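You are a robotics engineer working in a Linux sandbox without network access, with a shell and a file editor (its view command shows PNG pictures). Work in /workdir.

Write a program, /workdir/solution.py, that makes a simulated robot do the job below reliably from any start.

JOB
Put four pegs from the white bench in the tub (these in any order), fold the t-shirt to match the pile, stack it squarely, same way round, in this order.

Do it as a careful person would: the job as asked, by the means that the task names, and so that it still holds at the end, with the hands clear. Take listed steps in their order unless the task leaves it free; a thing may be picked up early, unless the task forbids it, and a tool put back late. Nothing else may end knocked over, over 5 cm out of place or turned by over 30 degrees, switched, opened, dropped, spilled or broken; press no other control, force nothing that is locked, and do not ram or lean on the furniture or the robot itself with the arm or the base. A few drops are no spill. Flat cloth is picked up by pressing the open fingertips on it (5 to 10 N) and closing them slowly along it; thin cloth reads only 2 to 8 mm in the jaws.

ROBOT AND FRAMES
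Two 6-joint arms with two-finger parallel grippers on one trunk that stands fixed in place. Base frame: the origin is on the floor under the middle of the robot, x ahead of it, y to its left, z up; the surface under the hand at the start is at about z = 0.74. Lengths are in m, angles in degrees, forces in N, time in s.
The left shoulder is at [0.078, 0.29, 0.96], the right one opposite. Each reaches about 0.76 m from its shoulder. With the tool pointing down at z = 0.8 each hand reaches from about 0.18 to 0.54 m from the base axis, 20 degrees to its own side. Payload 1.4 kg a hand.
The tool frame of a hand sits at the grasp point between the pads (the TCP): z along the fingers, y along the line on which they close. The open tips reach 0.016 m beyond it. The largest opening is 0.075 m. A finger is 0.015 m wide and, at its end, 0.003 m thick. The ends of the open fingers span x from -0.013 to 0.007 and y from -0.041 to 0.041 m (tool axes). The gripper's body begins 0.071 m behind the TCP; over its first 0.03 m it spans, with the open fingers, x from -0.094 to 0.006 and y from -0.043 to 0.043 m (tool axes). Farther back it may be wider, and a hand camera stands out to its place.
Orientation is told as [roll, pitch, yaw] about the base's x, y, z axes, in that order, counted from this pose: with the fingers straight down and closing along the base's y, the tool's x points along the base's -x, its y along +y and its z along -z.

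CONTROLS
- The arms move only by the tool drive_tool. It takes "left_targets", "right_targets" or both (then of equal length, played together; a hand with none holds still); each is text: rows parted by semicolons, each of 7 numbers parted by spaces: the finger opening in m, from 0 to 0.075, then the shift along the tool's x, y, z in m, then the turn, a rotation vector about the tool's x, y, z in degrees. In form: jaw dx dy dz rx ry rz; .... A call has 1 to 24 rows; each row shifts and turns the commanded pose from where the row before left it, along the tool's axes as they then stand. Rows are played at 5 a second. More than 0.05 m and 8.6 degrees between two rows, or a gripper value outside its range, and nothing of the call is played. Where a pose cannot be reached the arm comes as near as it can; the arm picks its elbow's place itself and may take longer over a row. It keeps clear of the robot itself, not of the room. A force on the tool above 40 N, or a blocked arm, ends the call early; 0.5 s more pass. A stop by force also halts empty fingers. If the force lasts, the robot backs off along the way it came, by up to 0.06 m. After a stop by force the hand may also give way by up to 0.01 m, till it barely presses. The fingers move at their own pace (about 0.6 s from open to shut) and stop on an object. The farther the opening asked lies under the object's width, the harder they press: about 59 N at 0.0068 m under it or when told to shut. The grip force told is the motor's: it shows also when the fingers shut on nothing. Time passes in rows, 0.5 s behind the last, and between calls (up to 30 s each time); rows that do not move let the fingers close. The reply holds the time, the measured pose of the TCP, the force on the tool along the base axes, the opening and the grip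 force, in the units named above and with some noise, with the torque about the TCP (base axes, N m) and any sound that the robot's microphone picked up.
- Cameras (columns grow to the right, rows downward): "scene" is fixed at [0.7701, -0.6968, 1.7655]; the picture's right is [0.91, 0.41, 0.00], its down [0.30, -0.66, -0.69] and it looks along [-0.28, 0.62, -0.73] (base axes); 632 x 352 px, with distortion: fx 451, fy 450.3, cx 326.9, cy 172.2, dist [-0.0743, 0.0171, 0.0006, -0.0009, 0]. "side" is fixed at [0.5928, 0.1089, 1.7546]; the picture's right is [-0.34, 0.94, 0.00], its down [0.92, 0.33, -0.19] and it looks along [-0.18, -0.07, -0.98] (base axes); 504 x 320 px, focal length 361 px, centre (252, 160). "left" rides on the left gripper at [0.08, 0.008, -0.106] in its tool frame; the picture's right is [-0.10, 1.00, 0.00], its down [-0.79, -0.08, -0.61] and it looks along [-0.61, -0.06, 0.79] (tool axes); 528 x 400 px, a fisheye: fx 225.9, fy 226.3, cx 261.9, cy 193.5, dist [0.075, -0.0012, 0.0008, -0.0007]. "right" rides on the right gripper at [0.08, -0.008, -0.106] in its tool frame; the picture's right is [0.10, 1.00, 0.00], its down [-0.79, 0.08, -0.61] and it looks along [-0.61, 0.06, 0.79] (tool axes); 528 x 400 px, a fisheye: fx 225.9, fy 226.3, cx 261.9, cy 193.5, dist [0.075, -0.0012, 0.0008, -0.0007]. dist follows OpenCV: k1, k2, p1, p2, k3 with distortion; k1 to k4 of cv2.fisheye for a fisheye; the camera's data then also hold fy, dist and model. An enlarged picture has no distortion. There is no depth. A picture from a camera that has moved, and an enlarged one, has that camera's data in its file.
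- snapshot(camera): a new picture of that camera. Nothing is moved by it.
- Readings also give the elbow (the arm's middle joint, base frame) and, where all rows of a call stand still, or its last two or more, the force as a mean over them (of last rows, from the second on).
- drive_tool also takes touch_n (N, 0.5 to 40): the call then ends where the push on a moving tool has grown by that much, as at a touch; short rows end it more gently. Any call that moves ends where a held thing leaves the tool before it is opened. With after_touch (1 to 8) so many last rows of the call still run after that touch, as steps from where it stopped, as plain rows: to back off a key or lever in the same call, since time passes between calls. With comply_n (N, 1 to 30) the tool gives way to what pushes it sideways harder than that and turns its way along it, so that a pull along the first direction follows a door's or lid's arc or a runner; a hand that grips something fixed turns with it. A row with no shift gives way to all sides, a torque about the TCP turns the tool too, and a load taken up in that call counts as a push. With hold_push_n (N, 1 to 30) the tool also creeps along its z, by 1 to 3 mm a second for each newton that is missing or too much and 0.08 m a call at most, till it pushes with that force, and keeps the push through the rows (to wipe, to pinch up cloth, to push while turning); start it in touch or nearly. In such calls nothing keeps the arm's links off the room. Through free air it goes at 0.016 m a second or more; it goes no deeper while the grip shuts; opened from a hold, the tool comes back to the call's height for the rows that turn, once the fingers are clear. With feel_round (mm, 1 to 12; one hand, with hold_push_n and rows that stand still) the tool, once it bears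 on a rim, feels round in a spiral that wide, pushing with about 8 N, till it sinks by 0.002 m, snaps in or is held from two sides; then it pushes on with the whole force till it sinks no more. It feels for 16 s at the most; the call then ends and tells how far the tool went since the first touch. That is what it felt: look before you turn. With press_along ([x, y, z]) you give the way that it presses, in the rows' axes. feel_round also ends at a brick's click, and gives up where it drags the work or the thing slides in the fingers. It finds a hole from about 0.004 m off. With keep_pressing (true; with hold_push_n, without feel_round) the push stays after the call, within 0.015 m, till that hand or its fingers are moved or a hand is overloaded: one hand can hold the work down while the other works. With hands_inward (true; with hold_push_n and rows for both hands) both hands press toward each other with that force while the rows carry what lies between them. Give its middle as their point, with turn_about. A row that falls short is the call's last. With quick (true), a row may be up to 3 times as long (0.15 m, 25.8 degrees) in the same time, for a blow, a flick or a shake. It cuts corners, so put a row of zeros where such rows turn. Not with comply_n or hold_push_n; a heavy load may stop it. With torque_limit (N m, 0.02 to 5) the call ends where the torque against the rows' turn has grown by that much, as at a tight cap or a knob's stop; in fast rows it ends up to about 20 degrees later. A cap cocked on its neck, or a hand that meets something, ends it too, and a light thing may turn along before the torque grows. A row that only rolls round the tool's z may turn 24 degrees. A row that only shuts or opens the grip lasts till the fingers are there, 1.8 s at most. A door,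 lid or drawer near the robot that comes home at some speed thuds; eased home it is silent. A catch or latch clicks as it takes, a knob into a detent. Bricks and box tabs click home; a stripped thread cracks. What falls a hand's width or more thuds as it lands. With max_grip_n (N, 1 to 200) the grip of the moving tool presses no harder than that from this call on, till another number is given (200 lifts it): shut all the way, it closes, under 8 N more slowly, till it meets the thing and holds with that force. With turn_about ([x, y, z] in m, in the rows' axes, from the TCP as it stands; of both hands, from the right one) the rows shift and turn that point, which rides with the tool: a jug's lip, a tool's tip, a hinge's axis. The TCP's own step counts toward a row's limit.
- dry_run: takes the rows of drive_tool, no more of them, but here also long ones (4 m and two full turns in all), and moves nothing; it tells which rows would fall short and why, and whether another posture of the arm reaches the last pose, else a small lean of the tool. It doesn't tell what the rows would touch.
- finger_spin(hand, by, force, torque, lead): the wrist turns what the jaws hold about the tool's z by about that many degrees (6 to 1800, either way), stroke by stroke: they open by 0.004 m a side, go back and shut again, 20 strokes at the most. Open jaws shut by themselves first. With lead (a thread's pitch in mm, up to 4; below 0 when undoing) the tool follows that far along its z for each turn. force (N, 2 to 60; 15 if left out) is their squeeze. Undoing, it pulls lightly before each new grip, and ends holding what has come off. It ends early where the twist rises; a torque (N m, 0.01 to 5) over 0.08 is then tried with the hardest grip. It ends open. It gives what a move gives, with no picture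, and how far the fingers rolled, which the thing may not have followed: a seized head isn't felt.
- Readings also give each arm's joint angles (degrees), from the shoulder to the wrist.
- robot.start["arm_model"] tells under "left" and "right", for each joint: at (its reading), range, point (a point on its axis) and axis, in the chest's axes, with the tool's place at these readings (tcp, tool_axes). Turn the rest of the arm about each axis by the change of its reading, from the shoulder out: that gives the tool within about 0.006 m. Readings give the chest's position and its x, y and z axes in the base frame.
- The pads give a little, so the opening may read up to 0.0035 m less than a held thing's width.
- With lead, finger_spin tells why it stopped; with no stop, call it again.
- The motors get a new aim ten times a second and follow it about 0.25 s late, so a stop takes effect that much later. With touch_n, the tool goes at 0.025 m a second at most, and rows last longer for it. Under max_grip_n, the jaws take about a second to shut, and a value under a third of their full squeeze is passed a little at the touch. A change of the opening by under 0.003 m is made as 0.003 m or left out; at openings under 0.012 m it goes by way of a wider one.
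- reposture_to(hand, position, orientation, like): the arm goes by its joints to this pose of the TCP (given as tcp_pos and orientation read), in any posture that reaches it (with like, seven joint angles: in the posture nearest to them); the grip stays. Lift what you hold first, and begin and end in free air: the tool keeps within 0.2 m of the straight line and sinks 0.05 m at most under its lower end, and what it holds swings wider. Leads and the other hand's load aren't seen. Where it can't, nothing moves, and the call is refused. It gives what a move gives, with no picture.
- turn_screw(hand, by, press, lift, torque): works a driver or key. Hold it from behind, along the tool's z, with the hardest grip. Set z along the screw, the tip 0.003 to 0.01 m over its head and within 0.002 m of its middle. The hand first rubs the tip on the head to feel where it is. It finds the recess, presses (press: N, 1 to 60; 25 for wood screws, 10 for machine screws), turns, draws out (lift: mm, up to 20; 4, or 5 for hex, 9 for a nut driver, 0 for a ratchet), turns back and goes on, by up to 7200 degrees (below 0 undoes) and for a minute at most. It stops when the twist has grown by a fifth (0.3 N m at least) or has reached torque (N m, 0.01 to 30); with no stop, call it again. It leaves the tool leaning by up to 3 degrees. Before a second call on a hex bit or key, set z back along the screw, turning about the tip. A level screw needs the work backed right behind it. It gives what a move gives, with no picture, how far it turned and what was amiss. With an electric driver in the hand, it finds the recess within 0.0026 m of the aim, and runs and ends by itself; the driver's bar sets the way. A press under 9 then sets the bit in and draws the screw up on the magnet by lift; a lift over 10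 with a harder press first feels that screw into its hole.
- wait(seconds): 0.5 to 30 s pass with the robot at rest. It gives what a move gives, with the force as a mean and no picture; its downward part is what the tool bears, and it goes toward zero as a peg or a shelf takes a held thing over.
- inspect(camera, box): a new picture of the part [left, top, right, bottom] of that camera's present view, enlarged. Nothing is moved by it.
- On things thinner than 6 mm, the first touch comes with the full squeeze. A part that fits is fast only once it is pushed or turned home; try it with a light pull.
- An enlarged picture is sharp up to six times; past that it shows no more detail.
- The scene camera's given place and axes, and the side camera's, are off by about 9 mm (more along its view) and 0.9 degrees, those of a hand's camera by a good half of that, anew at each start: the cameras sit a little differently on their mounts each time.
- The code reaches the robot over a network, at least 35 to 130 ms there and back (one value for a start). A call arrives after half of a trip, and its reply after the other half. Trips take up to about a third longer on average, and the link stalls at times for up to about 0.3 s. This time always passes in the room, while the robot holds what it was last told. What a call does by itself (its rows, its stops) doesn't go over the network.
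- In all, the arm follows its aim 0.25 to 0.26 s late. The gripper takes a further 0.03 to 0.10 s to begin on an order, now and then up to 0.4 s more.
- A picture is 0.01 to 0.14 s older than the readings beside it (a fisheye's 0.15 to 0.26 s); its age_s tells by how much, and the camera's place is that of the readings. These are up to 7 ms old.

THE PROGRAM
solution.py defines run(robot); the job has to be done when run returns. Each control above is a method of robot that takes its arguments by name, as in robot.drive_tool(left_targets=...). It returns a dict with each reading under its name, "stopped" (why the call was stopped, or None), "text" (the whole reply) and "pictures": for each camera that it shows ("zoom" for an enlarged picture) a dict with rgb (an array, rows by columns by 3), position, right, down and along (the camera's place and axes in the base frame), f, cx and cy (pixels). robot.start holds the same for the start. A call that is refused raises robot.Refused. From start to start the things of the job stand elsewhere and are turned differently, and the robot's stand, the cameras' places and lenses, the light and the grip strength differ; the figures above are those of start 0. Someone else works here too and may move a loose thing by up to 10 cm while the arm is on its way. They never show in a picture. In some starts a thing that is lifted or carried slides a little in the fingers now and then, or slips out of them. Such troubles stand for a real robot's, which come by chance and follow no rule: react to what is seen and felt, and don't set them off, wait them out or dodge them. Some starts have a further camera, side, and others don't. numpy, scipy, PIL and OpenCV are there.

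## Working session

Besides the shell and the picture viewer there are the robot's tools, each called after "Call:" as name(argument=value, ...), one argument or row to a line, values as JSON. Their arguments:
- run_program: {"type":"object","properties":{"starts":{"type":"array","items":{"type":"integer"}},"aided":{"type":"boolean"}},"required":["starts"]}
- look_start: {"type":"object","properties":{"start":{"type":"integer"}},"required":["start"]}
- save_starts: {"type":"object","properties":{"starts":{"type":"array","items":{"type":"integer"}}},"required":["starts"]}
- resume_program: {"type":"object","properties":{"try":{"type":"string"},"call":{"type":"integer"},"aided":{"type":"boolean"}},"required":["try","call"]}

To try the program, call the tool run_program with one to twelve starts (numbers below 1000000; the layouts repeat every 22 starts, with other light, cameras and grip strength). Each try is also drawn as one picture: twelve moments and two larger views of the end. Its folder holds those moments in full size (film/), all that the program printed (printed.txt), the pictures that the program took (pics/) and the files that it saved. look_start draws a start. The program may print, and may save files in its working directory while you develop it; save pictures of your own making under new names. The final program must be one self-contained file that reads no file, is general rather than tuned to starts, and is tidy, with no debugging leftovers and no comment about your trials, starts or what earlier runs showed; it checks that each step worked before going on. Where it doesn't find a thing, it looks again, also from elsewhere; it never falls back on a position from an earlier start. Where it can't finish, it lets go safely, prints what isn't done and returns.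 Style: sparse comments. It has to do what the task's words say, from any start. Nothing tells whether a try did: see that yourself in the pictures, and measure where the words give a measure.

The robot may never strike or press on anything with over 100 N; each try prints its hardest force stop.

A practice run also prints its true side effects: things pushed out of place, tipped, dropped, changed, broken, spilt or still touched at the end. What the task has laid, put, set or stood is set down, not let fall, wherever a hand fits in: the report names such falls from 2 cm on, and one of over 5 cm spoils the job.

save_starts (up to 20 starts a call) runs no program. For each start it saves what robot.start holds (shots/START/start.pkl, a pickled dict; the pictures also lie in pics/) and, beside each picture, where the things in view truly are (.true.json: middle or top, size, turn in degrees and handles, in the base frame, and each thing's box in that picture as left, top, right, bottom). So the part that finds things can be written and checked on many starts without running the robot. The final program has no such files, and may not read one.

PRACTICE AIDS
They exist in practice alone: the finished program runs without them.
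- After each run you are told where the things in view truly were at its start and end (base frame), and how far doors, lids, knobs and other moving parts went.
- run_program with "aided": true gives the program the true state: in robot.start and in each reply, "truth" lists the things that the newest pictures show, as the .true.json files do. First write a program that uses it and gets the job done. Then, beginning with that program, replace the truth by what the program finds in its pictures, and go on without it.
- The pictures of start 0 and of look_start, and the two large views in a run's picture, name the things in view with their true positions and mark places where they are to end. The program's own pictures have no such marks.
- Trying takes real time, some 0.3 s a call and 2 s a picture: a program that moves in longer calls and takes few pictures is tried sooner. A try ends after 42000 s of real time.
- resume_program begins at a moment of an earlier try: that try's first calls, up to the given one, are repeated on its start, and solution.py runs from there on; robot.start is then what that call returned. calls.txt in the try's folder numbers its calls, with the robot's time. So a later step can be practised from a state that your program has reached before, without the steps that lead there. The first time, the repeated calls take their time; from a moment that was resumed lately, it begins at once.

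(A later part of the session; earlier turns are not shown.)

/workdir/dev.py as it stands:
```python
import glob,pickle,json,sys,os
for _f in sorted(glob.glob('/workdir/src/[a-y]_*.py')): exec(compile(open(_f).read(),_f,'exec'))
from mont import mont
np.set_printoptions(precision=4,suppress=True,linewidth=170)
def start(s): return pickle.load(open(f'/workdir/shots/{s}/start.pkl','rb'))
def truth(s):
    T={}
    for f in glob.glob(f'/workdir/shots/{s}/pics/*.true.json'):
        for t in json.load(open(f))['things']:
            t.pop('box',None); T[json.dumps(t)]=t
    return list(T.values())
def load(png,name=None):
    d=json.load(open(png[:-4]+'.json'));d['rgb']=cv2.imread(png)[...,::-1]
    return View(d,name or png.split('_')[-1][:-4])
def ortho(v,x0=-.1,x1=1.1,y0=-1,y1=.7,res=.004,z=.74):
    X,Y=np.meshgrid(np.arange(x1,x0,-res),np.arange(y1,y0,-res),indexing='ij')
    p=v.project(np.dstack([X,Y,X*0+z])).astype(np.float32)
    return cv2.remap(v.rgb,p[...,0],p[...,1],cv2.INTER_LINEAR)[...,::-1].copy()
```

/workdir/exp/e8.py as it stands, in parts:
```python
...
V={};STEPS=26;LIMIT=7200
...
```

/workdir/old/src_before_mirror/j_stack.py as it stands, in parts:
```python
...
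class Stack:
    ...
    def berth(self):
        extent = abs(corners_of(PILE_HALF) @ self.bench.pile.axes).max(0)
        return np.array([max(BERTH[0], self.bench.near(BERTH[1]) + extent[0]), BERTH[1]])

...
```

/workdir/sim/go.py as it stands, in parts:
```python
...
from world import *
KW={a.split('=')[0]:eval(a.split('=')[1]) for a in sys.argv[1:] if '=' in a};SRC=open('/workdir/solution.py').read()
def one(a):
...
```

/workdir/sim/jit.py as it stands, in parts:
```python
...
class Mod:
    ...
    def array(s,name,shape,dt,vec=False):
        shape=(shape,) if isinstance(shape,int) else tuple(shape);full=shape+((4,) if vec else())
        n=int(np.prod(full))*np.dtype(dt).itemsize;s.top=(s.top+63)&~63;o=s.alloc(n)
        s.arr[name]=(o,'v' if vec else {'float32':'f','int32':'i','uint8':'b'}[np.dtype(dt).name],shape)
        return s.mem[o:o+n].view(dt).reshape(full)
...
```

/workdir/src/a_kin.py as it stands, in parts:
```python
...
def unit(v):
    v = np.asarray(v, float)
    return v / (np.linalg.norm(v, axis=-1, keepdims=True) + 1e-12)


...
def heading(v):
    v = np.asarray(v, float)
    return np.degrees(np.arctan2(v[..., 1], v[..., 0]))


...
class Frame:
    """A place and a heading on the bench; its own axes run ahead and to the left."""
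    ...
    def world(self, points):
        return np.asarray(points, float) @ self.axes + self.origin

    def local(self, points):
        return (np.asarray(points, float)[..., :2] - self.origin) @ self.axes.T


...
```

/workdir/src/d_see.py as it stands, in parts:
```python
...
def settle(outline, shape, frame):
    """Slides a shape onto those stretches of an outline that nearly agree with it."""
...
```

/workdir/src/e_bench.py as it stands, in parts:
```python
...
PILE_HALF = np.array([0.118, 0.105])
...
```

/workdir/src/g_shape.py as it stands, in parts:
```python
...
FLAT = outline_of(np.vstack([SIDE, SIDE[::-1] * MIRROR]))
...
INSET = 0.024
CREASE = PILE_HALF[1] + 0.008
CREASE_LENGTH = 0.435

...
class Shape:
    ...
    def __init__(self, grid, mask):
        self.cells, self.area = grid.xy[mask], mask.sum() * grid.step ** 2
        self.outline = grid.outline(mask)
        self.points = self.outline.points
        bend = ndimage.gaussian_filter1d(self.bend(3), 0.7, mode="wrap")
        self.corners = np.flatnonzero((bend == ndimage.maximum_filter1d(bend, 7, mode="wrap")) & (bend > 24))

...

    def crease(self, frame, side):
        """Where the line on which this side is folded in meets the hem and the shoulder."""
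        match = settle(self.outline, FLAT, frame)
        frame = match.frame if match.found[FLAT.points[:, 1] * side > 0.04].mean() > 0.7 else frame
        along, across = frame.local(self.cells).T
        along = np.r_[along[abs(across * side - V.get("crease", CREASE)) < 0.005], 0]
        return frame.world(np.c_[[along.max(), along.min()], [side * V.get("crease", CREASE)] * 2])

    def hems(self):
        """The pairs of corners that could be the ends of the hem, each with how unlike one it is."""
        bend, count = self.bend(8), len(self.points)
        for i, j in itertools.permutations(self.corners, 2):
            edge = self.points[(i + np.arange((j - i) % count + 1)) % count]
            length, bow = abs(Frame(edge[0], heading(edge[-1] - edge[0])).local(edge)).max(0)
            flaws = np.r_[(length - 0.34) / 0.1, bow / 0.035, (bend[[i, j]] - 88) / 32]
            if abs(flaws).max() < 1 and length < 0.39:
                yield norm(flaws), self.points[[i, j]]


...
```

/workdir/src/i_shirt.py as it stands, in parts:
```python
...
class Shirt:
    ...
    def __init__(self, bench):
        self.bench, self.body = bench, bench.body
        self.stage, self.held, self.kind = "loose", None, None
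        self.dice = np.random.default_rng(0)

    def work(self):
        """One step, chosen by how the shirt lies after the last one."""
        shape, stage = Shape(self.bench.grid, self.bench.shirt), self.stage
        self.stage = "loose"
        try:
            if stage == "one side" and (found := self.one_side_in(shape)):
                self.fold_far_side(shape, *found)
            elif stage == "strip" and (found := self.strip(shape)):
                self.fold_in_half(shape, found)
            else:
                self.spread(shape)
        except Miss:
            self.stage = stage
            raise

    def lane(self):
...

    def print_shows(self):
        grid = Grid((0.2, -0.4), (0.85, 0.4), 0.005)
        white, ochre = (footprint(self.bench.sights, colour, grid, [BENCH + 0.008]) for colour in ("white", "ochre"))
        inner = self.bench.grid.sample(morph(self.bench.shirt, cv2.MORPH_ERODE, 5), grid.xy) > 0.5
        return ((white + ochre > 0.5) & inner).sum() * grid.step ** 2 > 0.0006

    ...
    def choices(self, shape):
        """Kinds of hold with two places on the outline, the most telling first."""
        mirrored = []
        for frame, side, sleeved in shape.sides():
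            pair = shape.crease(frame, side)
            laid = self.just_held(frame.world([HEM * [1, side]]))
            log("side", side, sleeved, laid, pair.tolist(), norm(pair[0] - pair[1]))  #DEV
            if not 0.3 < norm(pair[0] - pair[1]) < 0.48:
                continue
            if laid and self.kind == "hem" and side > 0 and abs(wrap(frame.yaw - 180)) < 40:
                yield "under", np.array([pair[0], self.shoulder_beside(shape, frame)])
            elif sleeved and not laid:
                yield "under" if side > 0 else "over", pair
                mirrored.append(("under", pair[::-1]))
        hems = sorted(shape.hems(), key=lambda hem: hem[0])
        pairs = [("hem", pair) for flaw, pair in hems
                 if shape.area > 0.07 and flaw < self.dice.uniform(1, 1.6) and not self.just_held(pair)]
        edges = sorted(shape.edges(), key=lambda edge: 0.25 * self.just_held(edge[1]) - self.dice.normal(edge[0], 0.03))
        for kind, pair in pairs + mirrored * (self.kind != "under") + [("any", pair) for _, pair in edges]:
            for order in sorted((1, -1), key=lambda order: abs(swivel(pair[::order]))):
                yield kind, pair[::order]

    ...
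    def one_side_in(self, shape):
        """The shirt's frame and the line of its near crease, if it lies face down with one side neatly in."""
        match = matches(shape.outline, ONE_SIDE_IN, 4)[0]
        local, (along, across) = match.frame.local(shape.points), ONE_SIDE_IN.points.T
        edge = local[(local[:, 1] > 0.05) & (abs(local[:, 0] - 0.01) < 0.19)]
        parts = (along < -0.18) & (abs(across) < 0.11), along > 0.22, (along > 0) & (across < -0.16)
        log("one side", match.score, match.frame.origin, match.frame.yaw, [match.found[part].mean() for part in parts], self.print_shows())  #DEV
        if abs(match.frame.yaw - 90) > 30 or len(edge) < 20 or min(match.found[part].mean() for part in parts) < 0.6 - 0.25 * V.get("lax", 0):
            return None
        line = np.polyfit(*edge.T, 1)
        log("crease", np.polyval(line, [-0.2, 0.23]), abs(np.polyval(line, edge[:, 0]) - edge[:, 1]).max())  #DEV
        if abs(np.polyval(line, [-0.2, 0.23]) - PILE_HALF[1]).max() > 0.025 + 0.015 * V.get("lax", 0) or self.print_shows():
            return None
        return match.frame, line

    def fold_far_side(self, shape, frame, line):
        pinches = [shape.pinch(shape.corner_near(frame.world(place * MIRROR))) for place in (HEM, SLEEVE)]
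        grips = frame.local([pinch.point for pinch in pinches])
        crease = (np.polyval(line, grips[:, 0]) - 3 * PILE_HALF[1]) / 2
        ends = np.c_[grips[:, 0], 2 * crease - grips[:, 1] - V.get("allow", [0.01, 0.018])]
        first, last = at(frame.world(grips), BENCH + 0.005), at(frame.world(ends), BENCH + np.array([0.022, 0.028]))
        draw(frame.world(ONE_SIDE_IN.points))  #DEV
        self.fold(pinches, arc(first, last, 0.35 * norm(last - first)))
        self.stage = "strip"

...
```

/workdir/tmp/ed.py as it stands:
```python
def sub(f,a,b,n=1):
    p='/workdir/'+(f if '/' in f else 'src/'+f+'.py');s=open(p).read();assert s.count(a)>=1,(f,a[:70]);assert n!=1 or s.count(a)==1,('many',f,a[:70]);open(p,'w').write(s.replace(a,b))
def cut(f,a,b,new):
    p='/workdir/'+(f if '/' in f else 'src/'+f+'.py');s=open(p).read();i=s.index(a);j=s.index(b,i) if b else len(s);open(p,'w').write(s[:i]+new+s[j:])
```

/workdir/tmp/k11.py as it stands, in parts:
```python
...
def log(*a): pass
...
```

View /workdir/v/a.png

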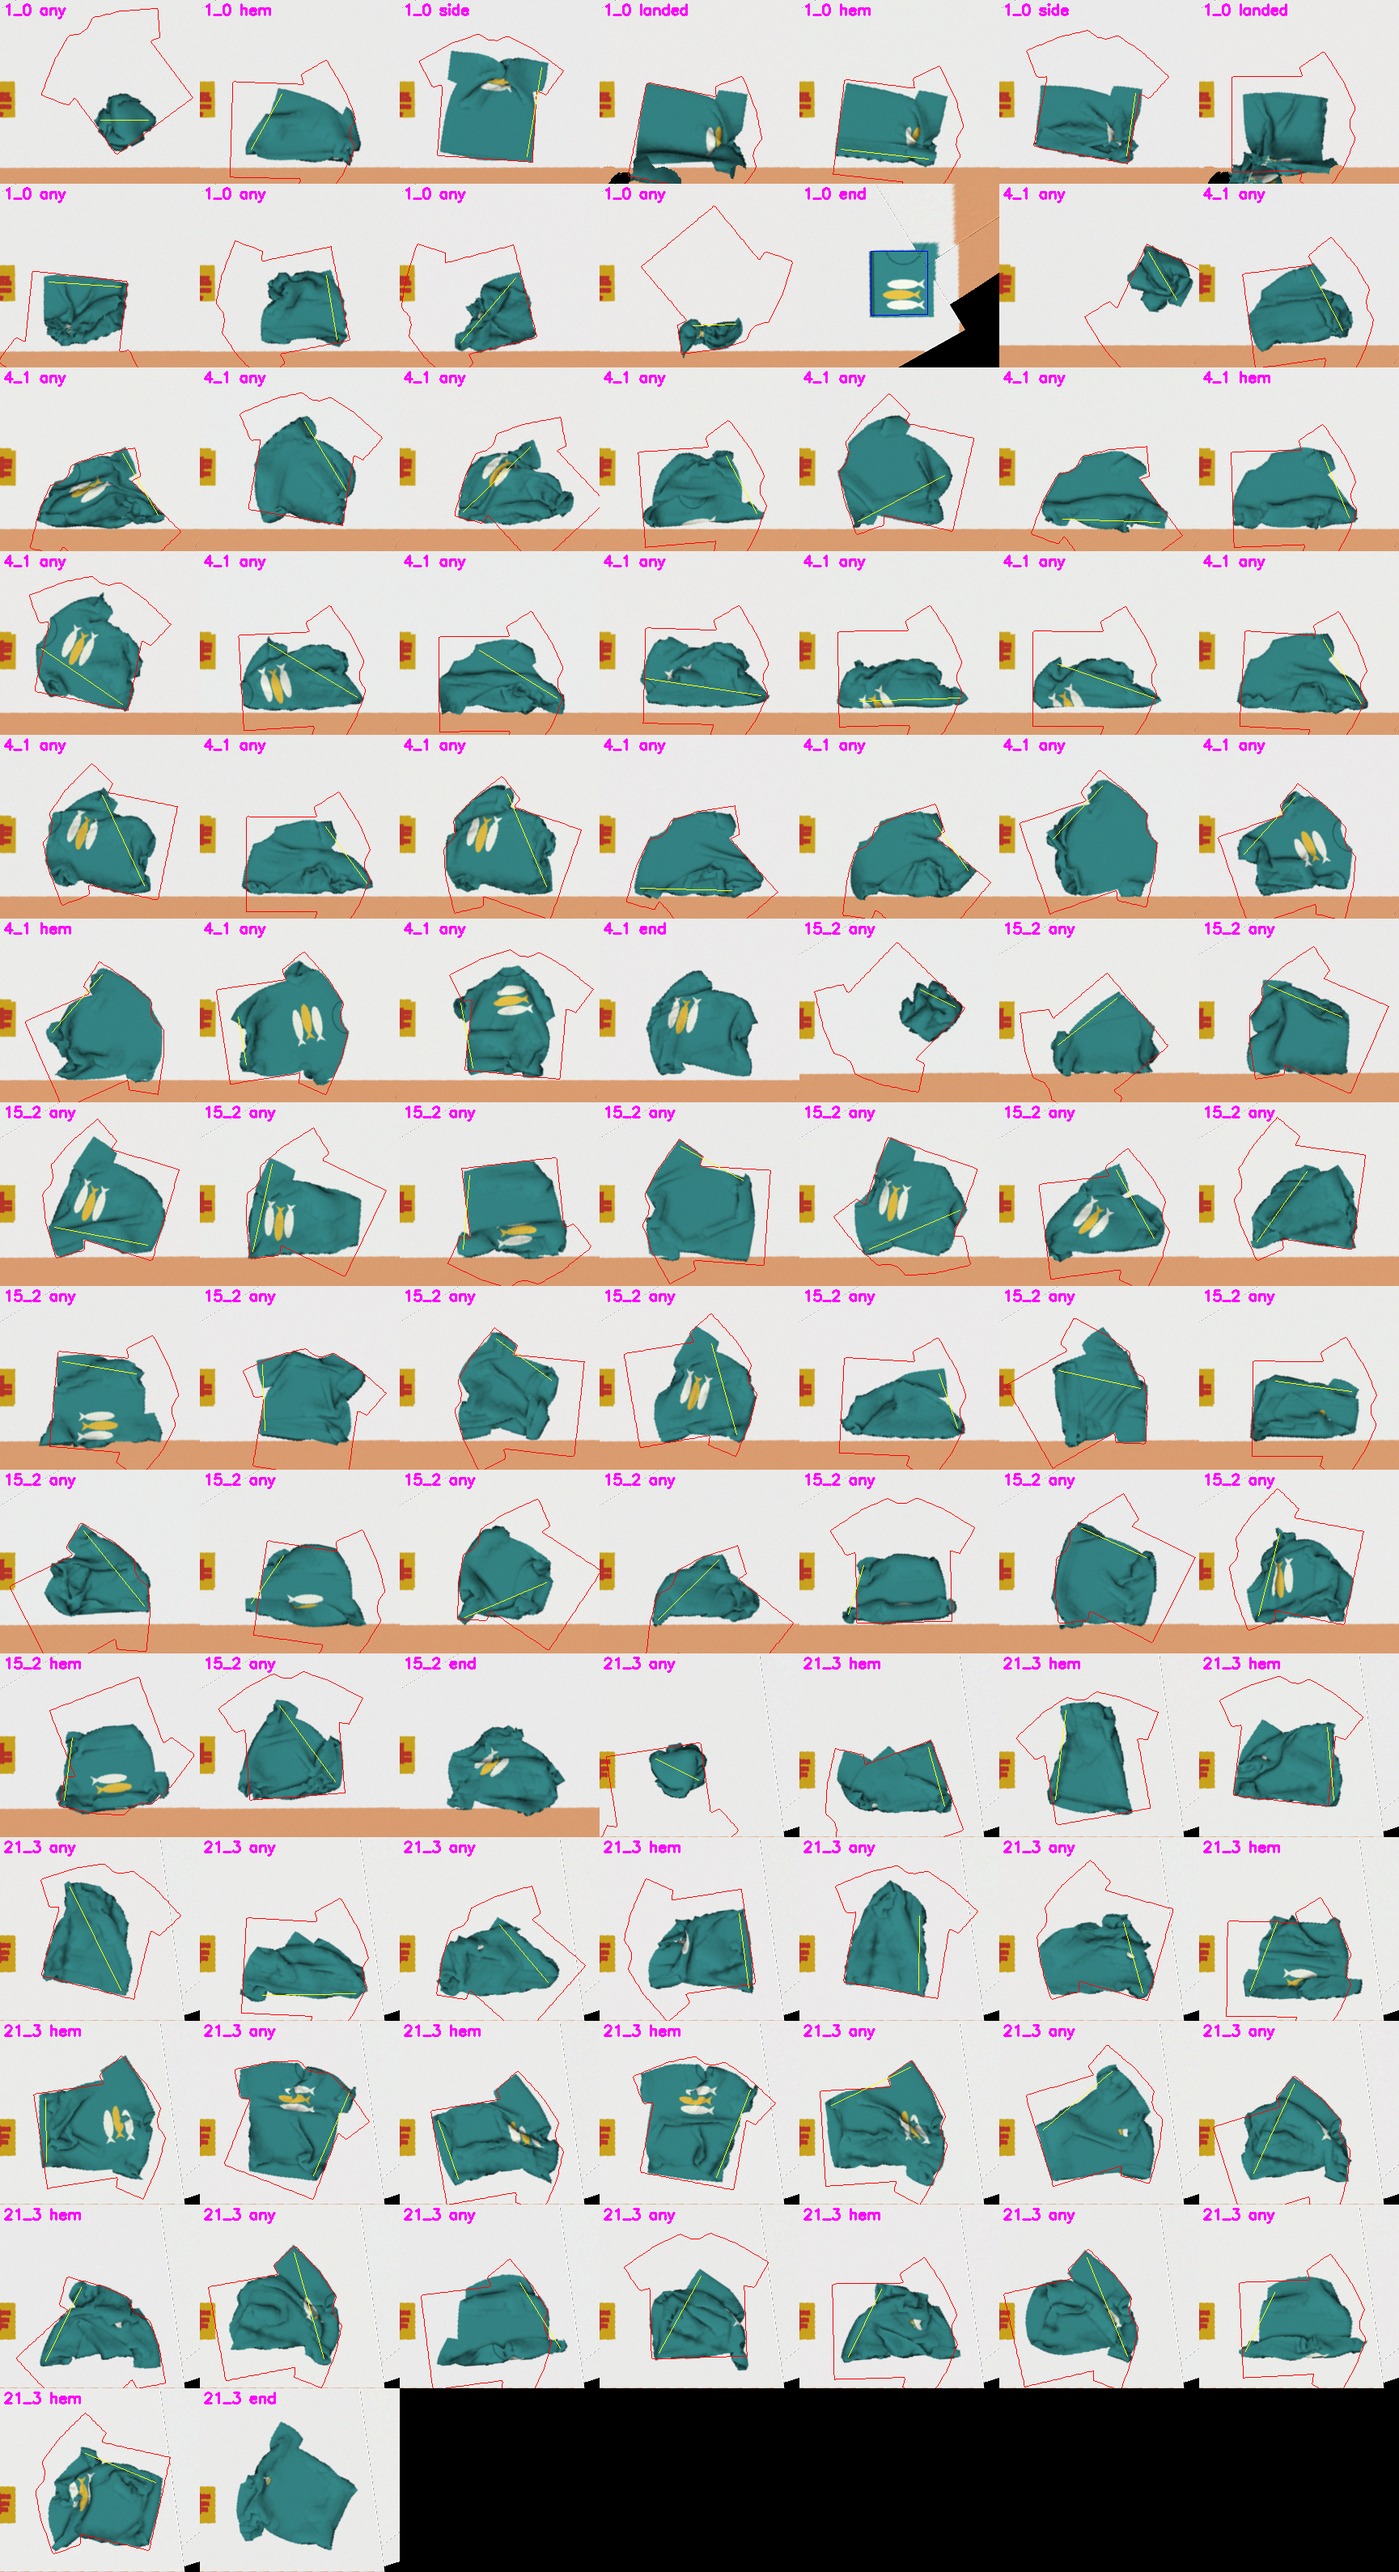

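```bash
cd /workdir; sed -i "s/eval(a.split('=')\[1\])/eval(a.split('=',1)[1])/" sim/go.py; export OPENBLAS_NUM_THREADS=1; rm -f v/a.png; cd sim; time python3 go.py 1:0 4:1 15:2 21:3 pegs=False "V=[dict(steps=6,kw=dict(flat=(.52,.03,-8,-1))),dict(steps=6,kw=dict(flat=(.47,.03,-90,1))),dict(steps=6,kw=dict(flat=(.52,.03,90,1))),dict(steps=6,kw=dict(flat=(.47,.03,-80,-1)))]" && cd .. && python3 show.py tmp/w/1_0 tmp/w/4_1 tmp/w/15_2 tmp/w/21_3 cols=9 res=.004
```

```text
1:0 t=80/35 pegs 0 tub 0.000 0 pile 0.409 [] 0 []
4:1 t=51/21 pegs 0 tub 0.000 0 pile 0.408 [] 2 ['the pile cannot be turned']
15:2 t=91/43 pegs 0 tub 0.000 0 pile 0.000 [] 0 []
21:3 t=90/46 pegs 0 tub 0.000 0 pile 0.000 [] 0 []
real	1m22.251s
user	2m22.930s
sys	0m1.239s
```

View /workdir/v/a.png

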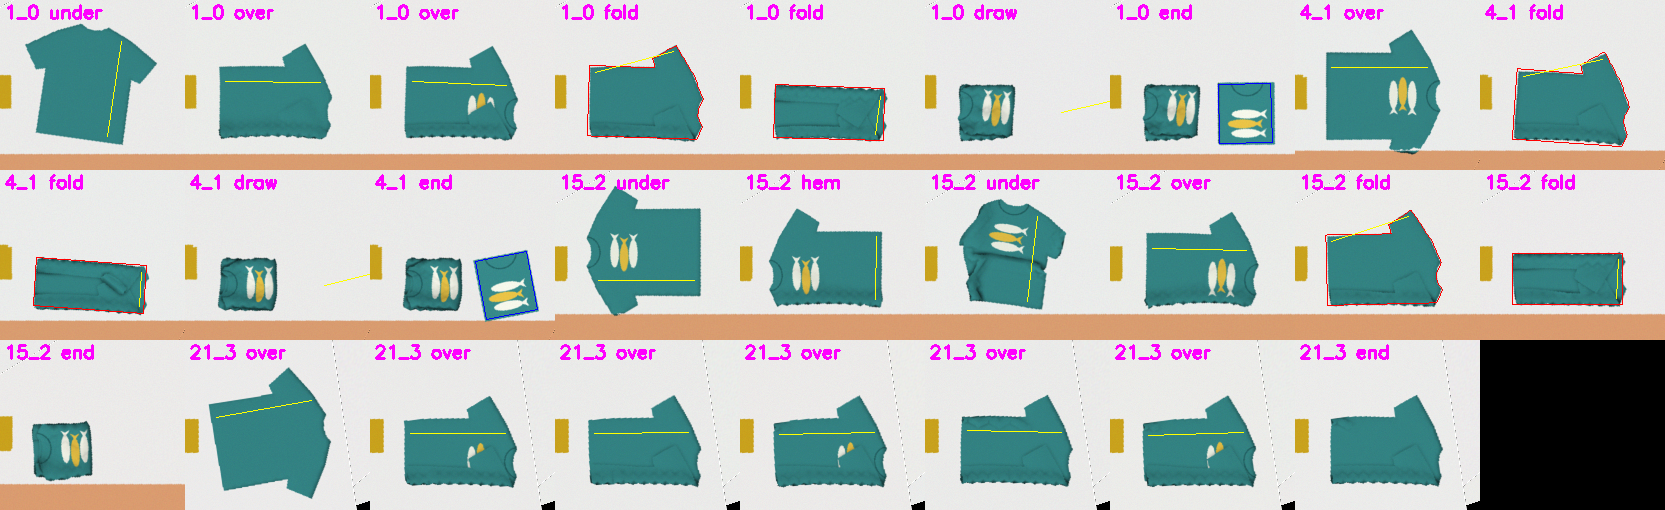

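```bash
cd /workdir; grep -h "one side\|crease\|hang\|strip\|packet" tmp/w/21_3/log.txt tmp/w/4_1/log.txt tmp/w/1_0/log.txt | cut -c1-150; cat src/j_stack.py
```

```text
[7 10s 4] hang [array([0.107, 0.439]), array([0.108, 0.053])]
[14 18s 9] one side 0.9569 [0.363 0.016] 90.3686 [0.8462, 0.9, 1.0] True
[14 18s 9] crease [0.082 0.074] 0.0053
[16 24s 12] hang [array([-0.105,  0.435]), array([-0.106,  0.052])]
[23 32s 16] one side 0.9138 [0.372 0.015] 93.8779 [0.8846, 0.9, 1.0] False
[23 32s 16] crease [0.101 0.067] 0.0035
[25 39s 19] hang [array([0.103, 0.436]), array([0.106, 0.055])]
[32 47s 24] one side 0.8477 [0.389 0.016] 90.2506 [1.0, 0.8333, 0.0] True
[34 53s 27] hang [array([-0.102,  0.434]), array([-0.106,  0.053])]
[41 61s 31] one side 0.9214 [0.37  0.014] 88.427 [0.8077, 0.9333, 1.0] False
[41 61s 31] crease [0.079 0.079] 0.0054
[43 68s 34] hang [array([0.087, 0.435]), array([0.105, 0.054])]
[50 76s 39] one side 0.9622 [0.363 0.019] 92.1689 [1.0, 0.9, 1.0] True
[50 76s 39] crease [0.086 0.072] 0.0031
[52 82s 42] hang [array([-0.097,  0.437]), array([-0.105,  0.053])]
[59 90s 46] END 5 one side False {'edges': [-0.008, 0.693, 0.154, -0.439], 'size': [0.363, 0.453], 'yaw': 5, 'fill': 0.07, 'neck': [-0.147, 0.363], 'u
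[7 9s 4] hang [array([-0.11 ,  0.432]), array([-0.11 ,  0.051])]
[14 17s 9] one side 1.2752 [0.383 0.014] 86.0383 [1.0, 1.0, 1.0] False
[14 17s 9] crease [0.089 0.098] 0.005
[21 28s 14] strip [0.388 0.021] 86.0 [0.221 0.097] 0.0101 0.9841
[28 41s 20] packet [0.395 0.128] 89.0 [0.113 0.103] 0.0066 0.9803
[34 51s 20] packet [0.394 0.129] 88.0 [0.113 0.102] 0.0048 0.9802
[38 51s 21] packet [0.395 0.129] 88.0 [0.113 0.102] 0.0045 0.9796
[42 51s 21] END 5 packet False {'edges': [0.064, 0.314, -0.064, -0.265], 'size': [0.213, 0.237], 'yaw': -12, 'fill': 0.9, 'neck': [0.083, 0.359], 'up'
[7 9s 4] hang [array([-0.111,  0.434]), array([-0.109,  0.048])]
[16 24s 11] hang [array([0.117, 0.436]), array([0.115, 0.054])]
[23 32s 16] one side 1.4019 [0.405 0.015] 87.9238 [1.0, 1.0, 1.0] True
[23 32s 16] crease [0.103 0.106] 0.0067
[25 39s 18] hang [array([-0.115,  0.435]), array([-0.115,  0.055])]
[32 47s 23] one side 1.3706 [0.404 0.018] 88.2233 [1.0, 1.0, 1.0] False
[32 47s 23] crease [0.112 0.102] 0.0071
[39 58s 27] strip [0.398 0.024] 88.0 [0.22  0.104] 0.0096 0.9791
[46 70s 34] packet [0.401 0.134] 90.0 [0.109 0.11 ] 0.0066 0.9618
[52 80s 35] END 5 packet False {'edges': [-0.003, 0.303, -0.012, -0.289], 'size': [0.229, 0.228], 'yaw': -1, 'fill': 0.88, 'neck': [0.033, 0.378], 'up
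# ---------------------------------------------------------------- stacking

PACKET_THICKNESS = 0.025
PILE_GAP = 0.035
# A pushed pile follows the fingers best when a point this far ahead of its middle runs straight ahead.
PUSH_PIVOT = 0.07


class Stack:
    """Brings the pile up to the packet, slides the packet onto it, and takes the pile back to its place."""

    def __init__(self, bench):
        self.bench, self.body = bench, bench.body
        self.home = None
        self.laid = False

    def load(self, packet):
        """One step toward having the packet on the pile."""
        pile, frame = self.bench.pile, packet.frame
        berth = Frame(frame.world([-packet.half[0] - PILE_GAP - PILE_HALF[0], 0]), frame.yaw)
        askew = abs(wrap(berth.yaw - pile.yaw))
        goal = berth.world([-0.04 * (askew > 20), 0])
        log("load", berth.local(pile.origin), wrap(pile.yaw - berth.yaw))  #DEV
        if askew > 7 and norm(goal - pile.origin) < 0.05:
            self.turn_pile(berth if askew > 20 else Frame(pile.origin, berth.yaw))
        elif (abs(berth.axes @ (goal - pile.origin)) > [0.025, 0.018]).any():
            self.draw_pile(goal)
        else:
            self.slide_packet(packet)

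    def take_back(self):
        """One step toward having the pile in its place."""
        pile, home = self.bench.pile, self.home
        if abs(wrap(pile.yaw - home.yaw)) > 45:
            yaw = home.yaw + np.clip(wrap(heading(home.origin - pile.origin) + 90 - home.yaw), -25, 25)
            self.turn_pile(Frame(pile.origin + 0.04 * unit(home.origin - pile.origin), yaw))
        else:
            self.push_home()

    def draw_pile(self, goal):
        """Slides the bare pile with the fingertips pressed on its middle."""
        pile = self.bench.pile
        self.home = self.home or pile
        self.body.room.boxes.pop("pile", None)
        steps = [(0, 0.07), (0, 0.014), (0, -0.002), (0.5, -0.002), (1, -0.002), (1, 0.07)]
        shift = goal - pile.origin + 0.01 * unit(goal - pile.origin)
        plan = self.body.plan({"right": [Station(at(pile.origin + share * shift, PILE_TOP + up), 0, LEVEL, STIFF)
                                         for share, up in steps]}, OPEN)
        if not plan:
            raise Failure("the pile cannot be reached")
        draw([pile.origin, goal], "draw", self.bench)  #DEV
        self.bench.pile_goal = Frame(goal, pile.yaw)
        move = Move(self.body).begin(plan, OPEN).take(plan, 1, speed=0.2).take(plan, 2, speed=0.045).press(["right"], V.get("drag", 7), 2)
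        move.take(plan, 3, 4, speed=0.15).pause(1).press(["right"], 0).take(plan, 5, speed=0.2).park().play()

    def turning(self, goal, side):
        """A plan for turning the pile by pushing near two opposite corners."""
        pile, spin, paths = self.bench.pile, wrap(goal.yaw - self.bench.pile.yaw), {}
        steps = [(0, 0.035, 0.11), (0, 0.03, 0.01), *((share, 0.007, 0.01) for share in np.linspace(0, 1, 5)),
                 (1, 0.03, 0.014), (1, 0.045, 0.11)]
        for hand, yaw in zip(HANDS, pile.yaw + 90 * side + np.array([0, 180])):
            paths[hand] = []
            for share, off, up in steps:
                frame = Frame(pile.origin + share * (goal.origin - pile.origin), yaw + share * spin)
                spot = frame.world([-PILE_HALF[side % 2] - off, np.sign(spin) * (0.03 - PILE_HALF[1 - side % 2])])
                out = self.body.arm[hand].bearing(spot)
                paths[hand].append(Station(at(spot, BENCH + up), out + 15 * way(2 * (frame.yaw - out))[1],
                                           SUPPLE, STIFF, 25 * frame.axes[0]))
        crossed = any(abs(swivel([paths[h][k].tip for h in HANDS])) > 100 for k in (0, -1))
        return None if crossed else self.body.plan(paths, 0.004)

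    def turn_pile(self, goal):
        self.body.room.boxes.pop("pile", None)
        plan = cheapest(self.turning(goal, side) for side in range(4))
        if not plan:
            raise Failure("the pile cannot be turned")
        log("turn", plan.cost, goal.origin, goal.yaw)  #DEV
        draw(goal.world(corners_of(PILE_HALF))); draw([tip_of(p)[:2] for p in plan.poses["left"]])  #DEV
        draw([tip_of(p)[:2] for p in plan.poses["right"]], "turn", self.bench)  #DEV
        self.bench.pile_goal = goal
        move = Move(self.body).begin(plan, 0.004).take(plan, 1, speed=0.17).take(plan, 2, speed=0.05)
        move.take(plan, 3, -3, speed=0.1).pause(1).take(plan, -2, -1, speed=0.2).park().play()

    def slide_packet(self, packet):
        """Draws the packet by its fold up over the pile's collar end; it never hangs, so it stays folded."""
        frame, pile = packet.frame, self.bench.pile
        grips = Shape(self.bench.grid, self.bench.shirt).end_grips(packet)
        end = V.get("end", 0.02) - PILE_HALF[0]
        course = [at(frame.world(grips - [0.005, 0]), BENCH + 0.055)]
        course += [at(pile.world(grips * [0, 1.03] + [along, 0]), PILE_TOP + up)
                   for along, up in ((PILE_HALF[0], 0.04), (end + 0.07, 0.036), (end, 0.02))]
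        draw(frame.world(corners_of(packet.half))); draw(frame.world(grips), "carry", self.bench)  #DEV
        hold = either_way(self.body, [Pinch(point, frame.yaw + 180) for point in frame.world(grips)], course, V.get("swipe", 0), firm=SQUARE, jaw=0.048)
        hold.pinch()
        self.laid, self.bench.pile_top = True, PILE_TOP + PACKET_THICKNESS
        hold.release(hold.lift().take(hold.plan, 0, -3, speed=0.15), hold.plan)

    def is_home(self, tolerance):
        corners = corners_of(PILE_HALF)
        return not self.home or abs(self.home.local(self.bench.pile.world(corners)) - corners).max() < tolerance

    def pushing(self, side):
        """A plan for pushing on one side of the pile with both fingertips, along a curve that ends at its place."""
        pile, home = (Frame(frame.origin, frame.yaw + 90 * side) for frame in (self.bench.pile, self.home))
        first, spin = pile.world([PUSH_PIVOT, 0]), wrap(home.yaw - pile.yaw)
        short = 0.03 if norm(home.origin - pile.origin) > 0.12 else 0
        shift = home.world([PUSH_PIVOT - short, 0]) - first
        aside = wrap(heading(shift) - pile.yaw - spin / 2)
        drift, most = np.clip(aside, -8, 8), min(45, 150 * norm(shift))
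        share = np.linspace(0, 1, 3 + int(norm(shift) / 0.06))
        yaws = pile.yaw + spin * share + np.clip((aside - drift) * np.pi / 2, -most, most) * np.sin(np.pi * share)
        track = np.vstack([[0, 0], np.cumsum(way((yaws[1:] + yaws[:-1]) / 2 + drift), 0)])
        track = first + track * (shift @ home.axes[0]) / (track[-1] @ home.axes[0])
        steps = [(0, 0.04, 0.11), (0, 0.035, 0.012)] + [(k, 0.004, 0.012) for k in range(len(track))] + [(-1, 0.035, 0.02), (-1, 0.045, 0.11)]
        return self.body.plan({"right": [
            Station(at(track[k] - way(yaws[k]) * (PUSH_PIVOT + PILE_HALF[side % 2] + off), BENCH + up), yaws[k],
                    SUPPLE if up > 0.1 else (0.6, 0.08, 0.6), STIFF, 32 * way(yaws[k])) for k, off, up in steps]}, OPEN)

    def push_home(self):
        pile = self.bench.pile
        self.body.room.boxes.pop("pile", None)
        for side in np.argsort(-way(90 * np.arange(4)) @ pile.local(self.home.origin))[:2]:
            plan = self.pushing(side)
            log("push", side, plan and plan.cost, self.home.local(pile.origin), pile.yaw - self.home.yaw)  #DEV
            if priced(plan, 0, 60):
                draw(self.home.world(corners_of(PILE_HALF)))  #DEV
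                draw([tip_of(pose)[:2] for pose in plan.poses["right"]], "push", self.bench)  #DEV
                self.bench.pile_goal = self.home
                return Move(self.body).begin(plan, OPEN).take(plan, 1, speed=0.17).take(plan, 2, speed=0.05) \
                    .take(plan, 3, -3, speed=0.1).pause(1).take(plan, -2, -1, speed=0.2).park().play()
        raise Failure("the pile cannot be pushed back to its place")
```

```bash
cd /workdir; grep "load\|seen" tmp/w/4_1/log.txt | tail -n 3; cat tmp/k11.py
```

```text
[38 51s 21] seen [['tub', array([0.479, 0.386]), -180], ['pile', array([ 0.388, -0.165]), 12]] 0.8453
[38 51s 21] load [-0.028 -0.003] -76.4447
[42 51s 21] seen [['tub', array([0.479, 0.386]), -180], ['pile', array([ 0.388, -0.165]), 11]] 0.8464
exec(open('/workdir/dev.py').read())
V={}
def log(*a): pass
class R: start=start(11)
b=Body(R);b.room.boxes['tub']=Frame((.48,.38),0),TUB_HALF,BENCH,TUB_RIM
LAST=[];sl=b.slack
def slack(*a): LAST.append(sl(*a));return LAST[-1]
b.slack=slack;B=Bench(b);K=Stack(B);g=np.random.default_rng(0);C=[]
for k in range(60):
    p=np.array([g.uniform(.37,.46),g.uniform(-.17,-.09)]);a,c=g.normal(92,4),g.uniform(-25,25)
    B.pile,goal=(Frame(p,a),Frame(p+[.01,-.04],c))[::1 if k%2 else -1];O=[]
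    for side in range(4):
        LAST.clear();q=K.turning(goal,side)
        if q: O.append(round(float(q.cost)))
        elif LAST: s=LAST[-1][0];j=s.min((1,2)).argmax();O.append((side,tuple(map(int,np.unravel_index(s[j].argmin(),s[j].shape))),round(float(s[j].min()),1)))
    ok=[o for o in O if type(o)==int];C+=[min(ok,default=None)]
    if not ok: print(k%2,p.round(2),round(a),round(c),O)
print(C[::2],C[1::2])
```

```bash
cd /workdir/tmp; cat > p21.py <<'E'
from ed import *
sub('j_stack','''        goal = berth.world([-0.04 * (askew > 20), 0])
''','''        goal = turning_place(berth) if askew > 20 else berth.origin
''')
sub('j_stack','''Frame(pile.origin + 0.04 * unit(home.origin - pile.origin), yaw)''','Frame(turning_place(pile), yaw)')
sub('j_stack','''class Stack:''','''def turning_place(berth):
    """Where the pile's corners clear the packet, and a hand fits between the pile and the trunk."""
    return np.array([max(berth.origin[0], 0.45), berth.origin[1] - 0.04])


class Stack:''')
sub('j_stack','V.get("end", 0.02)','V.get("end", 0.028)')
sub('g_shape','CREASE = PILE_HALF[1] + 0.008','CREASE = PILE_HALF[1] + 0.013')
cut('g_shape','    def crease(self','    def hems(','''    def crease(self, frame, side, offsets):
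        """Where a line, so far to this side at the hem and at the shoulder, meets the two."""
        match = settle(self.outline, FLAT, frame)
        frame = match.frame if match.found[FLAT.points[:, 1] * side > 0.04].mean() > 0.7 else frame
        hem, shoulder = frame.world(np.c_[CREASE_ENDS, side * offsets])
        line = Frame((hem + shoulder) / 2, heading(hem - shoulder))
        along, across = line.local(self.cells).T
        along = np.r_[along[abs(across) < 0.005], 0]
        return line.world([[along.max(), 0], [along.min(), 0]])

''')
sub('g_shape','CREASE_LENGTH = 0.435','CREASE_ENDS = np.array([0.23, -0.203])')
sub('i_shirt','CREASE_LENGTH','np.ptp(CREASE_ENDS)')
sub('i_shirt','shape.crease(frame, side)','shape.crease(frame, side, self.offsets)')
sub('i_shirt','''        self.dice = ''','''        self.offsets, self.prints = np.full(2, CREASE), [0]
        self.dice = ''')
sub('i_shirt','''        self.stage = "loose"
        try:''','''        self.stage = "loose"
        self.prints.append(self.print_area())
        try:''')
sub('i_shirt','''            self.stage = stage
            raise''','''            self.stage = stage
            self.prints.pop()
            raise''')
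sub('i_shirt','def print_shows','def print_area')
sub('i_shirt',' * grid.step ** 2 > 0.0006',' * grid.step ** 2')
cut('i_shirt','        log("one side"','    def fold_far_side','''        log("one side", match.score, match.frame.origin, match.frame.yaw, [match.found[part].mean() for part in parts], self.prints[-2:])  #DEV
        if abs(match.frame.yaw - 90) > 30 or len(edge) < 20 or min(match.found[part].mean() for part in parts) < 0.6 - 0.25 * V.get("lax", 0):
            return None
        line = np.polyfit(*edge.T, 1)
        off = np.polyval(line, CREASE_ENDS) - PILE_HALF[1]
        self.offsets = np.clip(self.offsets - 0.5 * off, CREASE - 0.015, CREASE + 0.02)
        log("crease", off, abs(np.polyval(line, edge[:, 0]) - edge[:, 1]).max())  #DEV
        face_down = self.prints[-1] < min(0.0006, self.prints[-2] / 2)
        return (match.frame, line) if face_down and abs(off).max() < 0.02 + 0.015 * V.get("lax", 0) else None

''')
E
python3 p21.py; cd ..; ./build.sh exp/devlib.py exp/which.py exp/e8.py; export OPENBLAS_NUM_THREADS=1; sed -i 's/Frame(p+\[.01,-.04\],c)/Frame(turning_place(Frame(p,0)),c)/' tmp/k11.py; python3 - < tmp/k11.py; cat src/f_pegs.py
```

```text
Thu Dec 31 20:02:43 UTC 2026
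0 [ 0.43 -0.15] 95 -24 [(2, (1, 2), -1.9)]
1 [ 0.37 -0.16] 89 7 [(3, (1, 45), -0.5)]
1 [ 0.38 -0.14] 87 -1 [(3, (1, 45), -0.8)]
0 [ 0.4  -0.16] 90 -21 [(2, (1, 2), -2.0)]
[None, 24, 19, 7, 19, 21, 20, 25, 6, 5, 9, 7, 21, 9, 31, 22, 20, 8, 37, 7, 21, 9, 23, 23, 8, 6, None, 22, 10, 18] [6, 9, None, 6, 8, 6, 9, 6, 5, 7, 5, 6, 6, 12, 7, 5, 5, 14, 9, None, 7, 6, 7, 3, 4, 12, 5, 7, 11, 5]
# ---------------------------------------------------------------- pegs and tub

TUB_SIDING = np.array([0.48, 0.38])


def cheapest(plans):
    return min(filter(None, plans), key=lambda plan: plan.cost, default=None)


def priced(plan, extra, limit=np.inf):
    return plan._replace(cost=plan.cost + extra) if plan and plan.cost < limit else None


class Pegs:
    """Puts pegs in the tub, and shifts the tub when it is too far off or in the way."""

    def __init__(self, bench):
        self.bench, self.body = bench, bench.body
        self.stored = self.turns = 0
        self.tub_home = self.tub_yaw = None
        self.doubted = False

    def mind_heap(self):
        if self.bench.shirt is not None:
            box, size = box_of(self.bench.grid.xy[self.bench.shirt])
            self.body.room.boxes["shirt"] = box, np.maximum(size / 2 - 0.035, 0.01), BENCH, BENCH + 0.065

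    def transfer(self, hand, peg, spot=None):
        """The best plan for picking a peg up and setting it down level, in the tub or else on a spot of the bench."""
        out, plans = self.body.arm[hand].bearing, []
        if spot is None:
            (place, height), grips, limit = self.next_berth(), [0], 4
        else:
            place, height = Frame(spot, peg.yaw + out(spot) - out(peg.origin)), BENCH + 0.006
            grips, limit = [0, -0.015, 0.015, -0.027, 0.027], 25
        for grip, flip in itertools.product(grips, (0, 180)):
            here, there = peg.world([grip, 0]), Frame(place.origin, place.yaw + flip).world([grip, 0])
            twist = wrap(place.yaw + flip - peg.yaw - out(there) + out(here))
            yaw = peg.yaw + out(there) - out(here) + twist
            path = [Station(at(here, BENCH + 0.1), peg.yaw), Station(at(here, BENCH + 0.03), peg.yaw, LOOSE, STIFF),
                    Station(at(here, BENCH + 0.004), peg.yaw, (0.14, 0.02, 0.17), RIGID),
                    Station(at(there, BENCH + 0.14), yaw, LOOSE, (0, 0.2, 0.2)),
                    Station(at(there, BENCH + 0.07), yaw, LOOSE, RIGID), Station(at(there, height), yaw, SUPPLE, RIGID)]
            if abs(twist) < 125:
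                plans.append(priced(self.body.plan({hand: path}, 0.045), 200 * abs(grip), limit))
        return cheapest(plans)

    def next_berth(self):
        """Three pegs go side by side on the tub's floor, and further ones across them."""
        tub = self.bench.tub
        if self.stored < 3:
            return Frame(tub.world([(-0.023, 0.023, 0)[self.stored], 0]), tub.yaw + 90), BENCH + 0.014
        return Frame(tub.origin, tub.yaw), BENCH + 0.028

    def store_one(self):
        bench, arms = self.bench, self.body.arm
        self.mind_heap()
        if norm(bench.tub.origin - arms["left"].base) > 0.545:
            return self.set_tub_aside()
        self.turns += 1
        peg = bench.pegs[self.turns % len(bench.pegs)]
        hands = sorted(HANDS, key=lambda h: abs(norm(peg.origin - arms[h].base) - 0.35))
        for spot, hand in itertools.product((None, bench.free_spot((0.45, 0.12), 0.085, bench.pegs)), hands):
            if self.transfer(hand, peg, spot):
                return self.move_peg(hand, peg, spot)
        return self.draw_nearer(hands[0], peg)

    def move_peg(self, hand, peg, spot):
        body, plan = self.body, self.transfer(hand, peg, spot)
        Move(body).begin(plan, 0.045).pause(3).play(max_grip_n=200)
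        seen = [m.frame for m in self.bench.eyes.look(hand).marks(["peg"])]
        seen = [f for f in seen if norm(f.origin - peg.origin) < 0.12 and norm(f.origin - self.bench.tub.origin) > 0.06
                and all(norm(f.origin - other.origin) > 0.02 for other in self.bench.pegs if other is not peg)]
        log("peg", hand, peg.origin, plan.cost, [f.origin - peg.origin for f in seen])  #DEV
        if seen:
            peg = min(seen, key=lambda f: norm(f.origin - peg.origin))
            plan = self.transfer(hand, peg, spot)
            if not plan:
                raise Failure("the peg has moved")
        Move(body).begin(plan).take(plan, 1, speed=0.17).take(plan, 2, speed=0.05).pause(2).grip([hand], 0, 4).play()
        log("gripped", body.tip(hand), body.width(hand), body.force(hand))  #DEV
        if not 0.008 < body.width(hand) < 0.03:
            raise Failure("the fingers missed the peg")
        Move(body).take(plan, 0).begin(plan, station=3).pause(2).play()
        if spot is None and self.bench.tub_has_moved(hand):
            self.bench.survey()
            if not (self.bench.tub and self.transfer(hand, peg)):
                spot = peg.origin
            plan = self.transfer(hand, peg, spot) or plan
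            Move(body).begin(plan, station=3).play()
        Move(body).take(plan, 4, speed=0.2).take(plan, 5, speed=0.06).play()
        log("lowered", body.tip(hand), body.width(hand), body.force(hand))  #DEV
        if body.width(hand) < 0.006:
            raise Failure("the peg slipped out")
        Move(body).grip([hand], body.width(hand) + 0.012).pause(2).take(plan, 4, speed=0.12).take(plan, 3).play()
        self.stored += spot is None

    def draw_nearer(self, hand, peg):
        """Hooks the shut fingertips behind a peg that is too far off to grip, and draws it in."""
        out = self.body.arm[hand].bearing(peg.origin)
        along, across = peg.axes * np.sign(peg.axes @ way(out))[:, None]
        pull = -unit(across + 1.5 * way(out))
        for back, beyond in ((0.004, 0.028), (0.014, 0.024), (0.024, 0.022), (0.03, 0.016)):
            spot = peg.origin - back * along + beyond * across
            steps = ((0, 0.07), (0, 0.03), (0, 0.001), (0.085, 0.001), (0.075, 0.08))
            plan = cheapest(priced(self.body.plan({hand: [Station(at(spot + far * pull, BENCH + up), out + spin, SUPPLE, STIFF)
                                                          for far, up in steps]}, 0.004), 0, 45) for spin in (-25, 0, 25))
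            if plan:
                log("hook", peg.origin, back, plan.cost, plan.poses[hand][2][1][2])  #DEV
                return Move(self.body).begin(plan, 0.004).take(plan, 1, speed=0.12).take(plan, 2, speed=0.04).pause(1) \
                    .take(plan, 3, speed=0.05).pause(1).take(plan, 4).play()
        raise Failure("a peg is out of reach")

    def tub_in_the_way(self):
        return self.bench.tub.world(corners_of(TUB_HALF - 0.008))[:, 1].min() < 0.315

    def set_tub_aside(self):
        self.body.room.boxes.pop("tub", None)
        spot = self.bench.free_spot(TUB_SIDING, 0.12 if self.bench.pegs else 0.085, self.bench.pegs, (1, 3))
        halfway = self.bench.free_spot((0.5, 0.2), 0.12, self.bench.pegs)
        self.move_tub([Frame(spot, yaw) for yaw in (0, 180)], [Frame(spot, yaw) for yaw in (90, 270)],
                      [Frame(halfway, yaw) for yaw in range(0, 360, 90)])

    def tub_is_home(self):
        tub, home = self.bench.tub, self.tub_home
        return not home or tub and norm(tub.origin - home.origin) < 0.034 and abs(wrap(tub.yaw - home.yaw, 90)) < 20

    def return_tub(self):
        home = self.tub_home
        inward = unit(self.body.arm["left"].base - home.origin)
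        self.move_tub([home], [Frame(home.origin + 0.015 * inward, home.yaw + spin) for spin in (0, -10, 10)],
                      [Frame(home.origin + 0.15 * inward, home.yaw)])

    def tub_routes(self, tub, goals):
        """Plans, each with its goal, for carrying the tub by one of its walls."""
        lift = 0.03 if self.bench.pegs else 0.013
        for goal, side, along in itertools.product(goals, range(4), (0, -0.022, 0.022)):
            wall = Frame((0, 0), 90 * side).world([TUB_HALF[side % 2] - 0.003, along])
            spin, yaw = wrap(goal.yaw - tub.yaw), tub.yaw + 90 * side + 90
            path = []
            for share, up in ((0, 0.09), (0, 0.036), (0, 0), (0, lift), (0.5, lift), (1, lift), (1, -0.002), (1, 0.08)):
                frame = Frame(tub.origin + share * (goal.origin - tub.origin), tub.yaw + share * spin)
                path.append(Station(at(frame.world(wall), TUB_RIM - 0.021 + up), yaw + share * spin,
                                    LOOSE if up else (0.4, 0.04, 0.6), RIGID if 1 < len(path) < 7 else STIFF))
            plan = abs(spin) < 100 and priced(self.body.plan({"left": path}, 0.04), 150 * abs(along) + abs(spin) / 30, 40)
            if plan:
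                yield plan, goal

    def move_tub(self, *choices):
        """Carries the tub to a goal of the first choice that the arm can serve."""
        body, tub, hand = self.body, self.bench.tub, "left"
        if self.tub_home:
            tub = Frame(tub.origin, self.tub_yaw + wrap(tub.yaw - self.tub_yaw, 90))
        body.room.boxes.pop("tub", None)
        routes = next(filter(None, (list(self.tub_routes(tub, goals)) for goals in choices)), None)
        body.room.boxes["tub"] = tub, TUB_HALF, BENCH, TUB_RIM
        if not routes:
            raise Failure("the tub cannot be reached")
        plan, goal = min(routes, key=lambda route: route[0].cost)
        log("tub plan", plan.cost, goal.origin, goal.yaw, plan.poses[hand][2][1][:, 2])  #DEV
        Move(body).begin(plan, 0.04).pause(2).play()
        self.doubted = not self.doubted and self.bench.tub_has_moved(hand)
        if self.doubted:
            raise Failure("the tub has moved")
        Move(body).take(plan, 1, speed=0.15).take(plan, 2, speed=0.05).pause(1).grip([hand], 0, 4).pause(2).play(max_grip_n=30)
        log("tub gripped", body.tip(hand), body.width(hand), body.force(hand))  #DEV
        if body.width(hand) < 0.001:
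            raise Failure("the fingers missed the tub's wall")
        self.tub_home, self.tub_yaw = self.tub_home or tub, tub.yaw + wrap(goal.yaw - tub.yaw) / 2
        Move(body).take(plan, 3, speed=0.06).take(plan, 4, 5, speed=0.13).pause(1).take(plan, 6, speed=0.04).pause(1).play()
        self.tub_yaw = goal.yaw
        Move(body).grip([hand], 0.025).pause(2).take(plan, 7, speed=0.12).play(max_grip_n=200)
```

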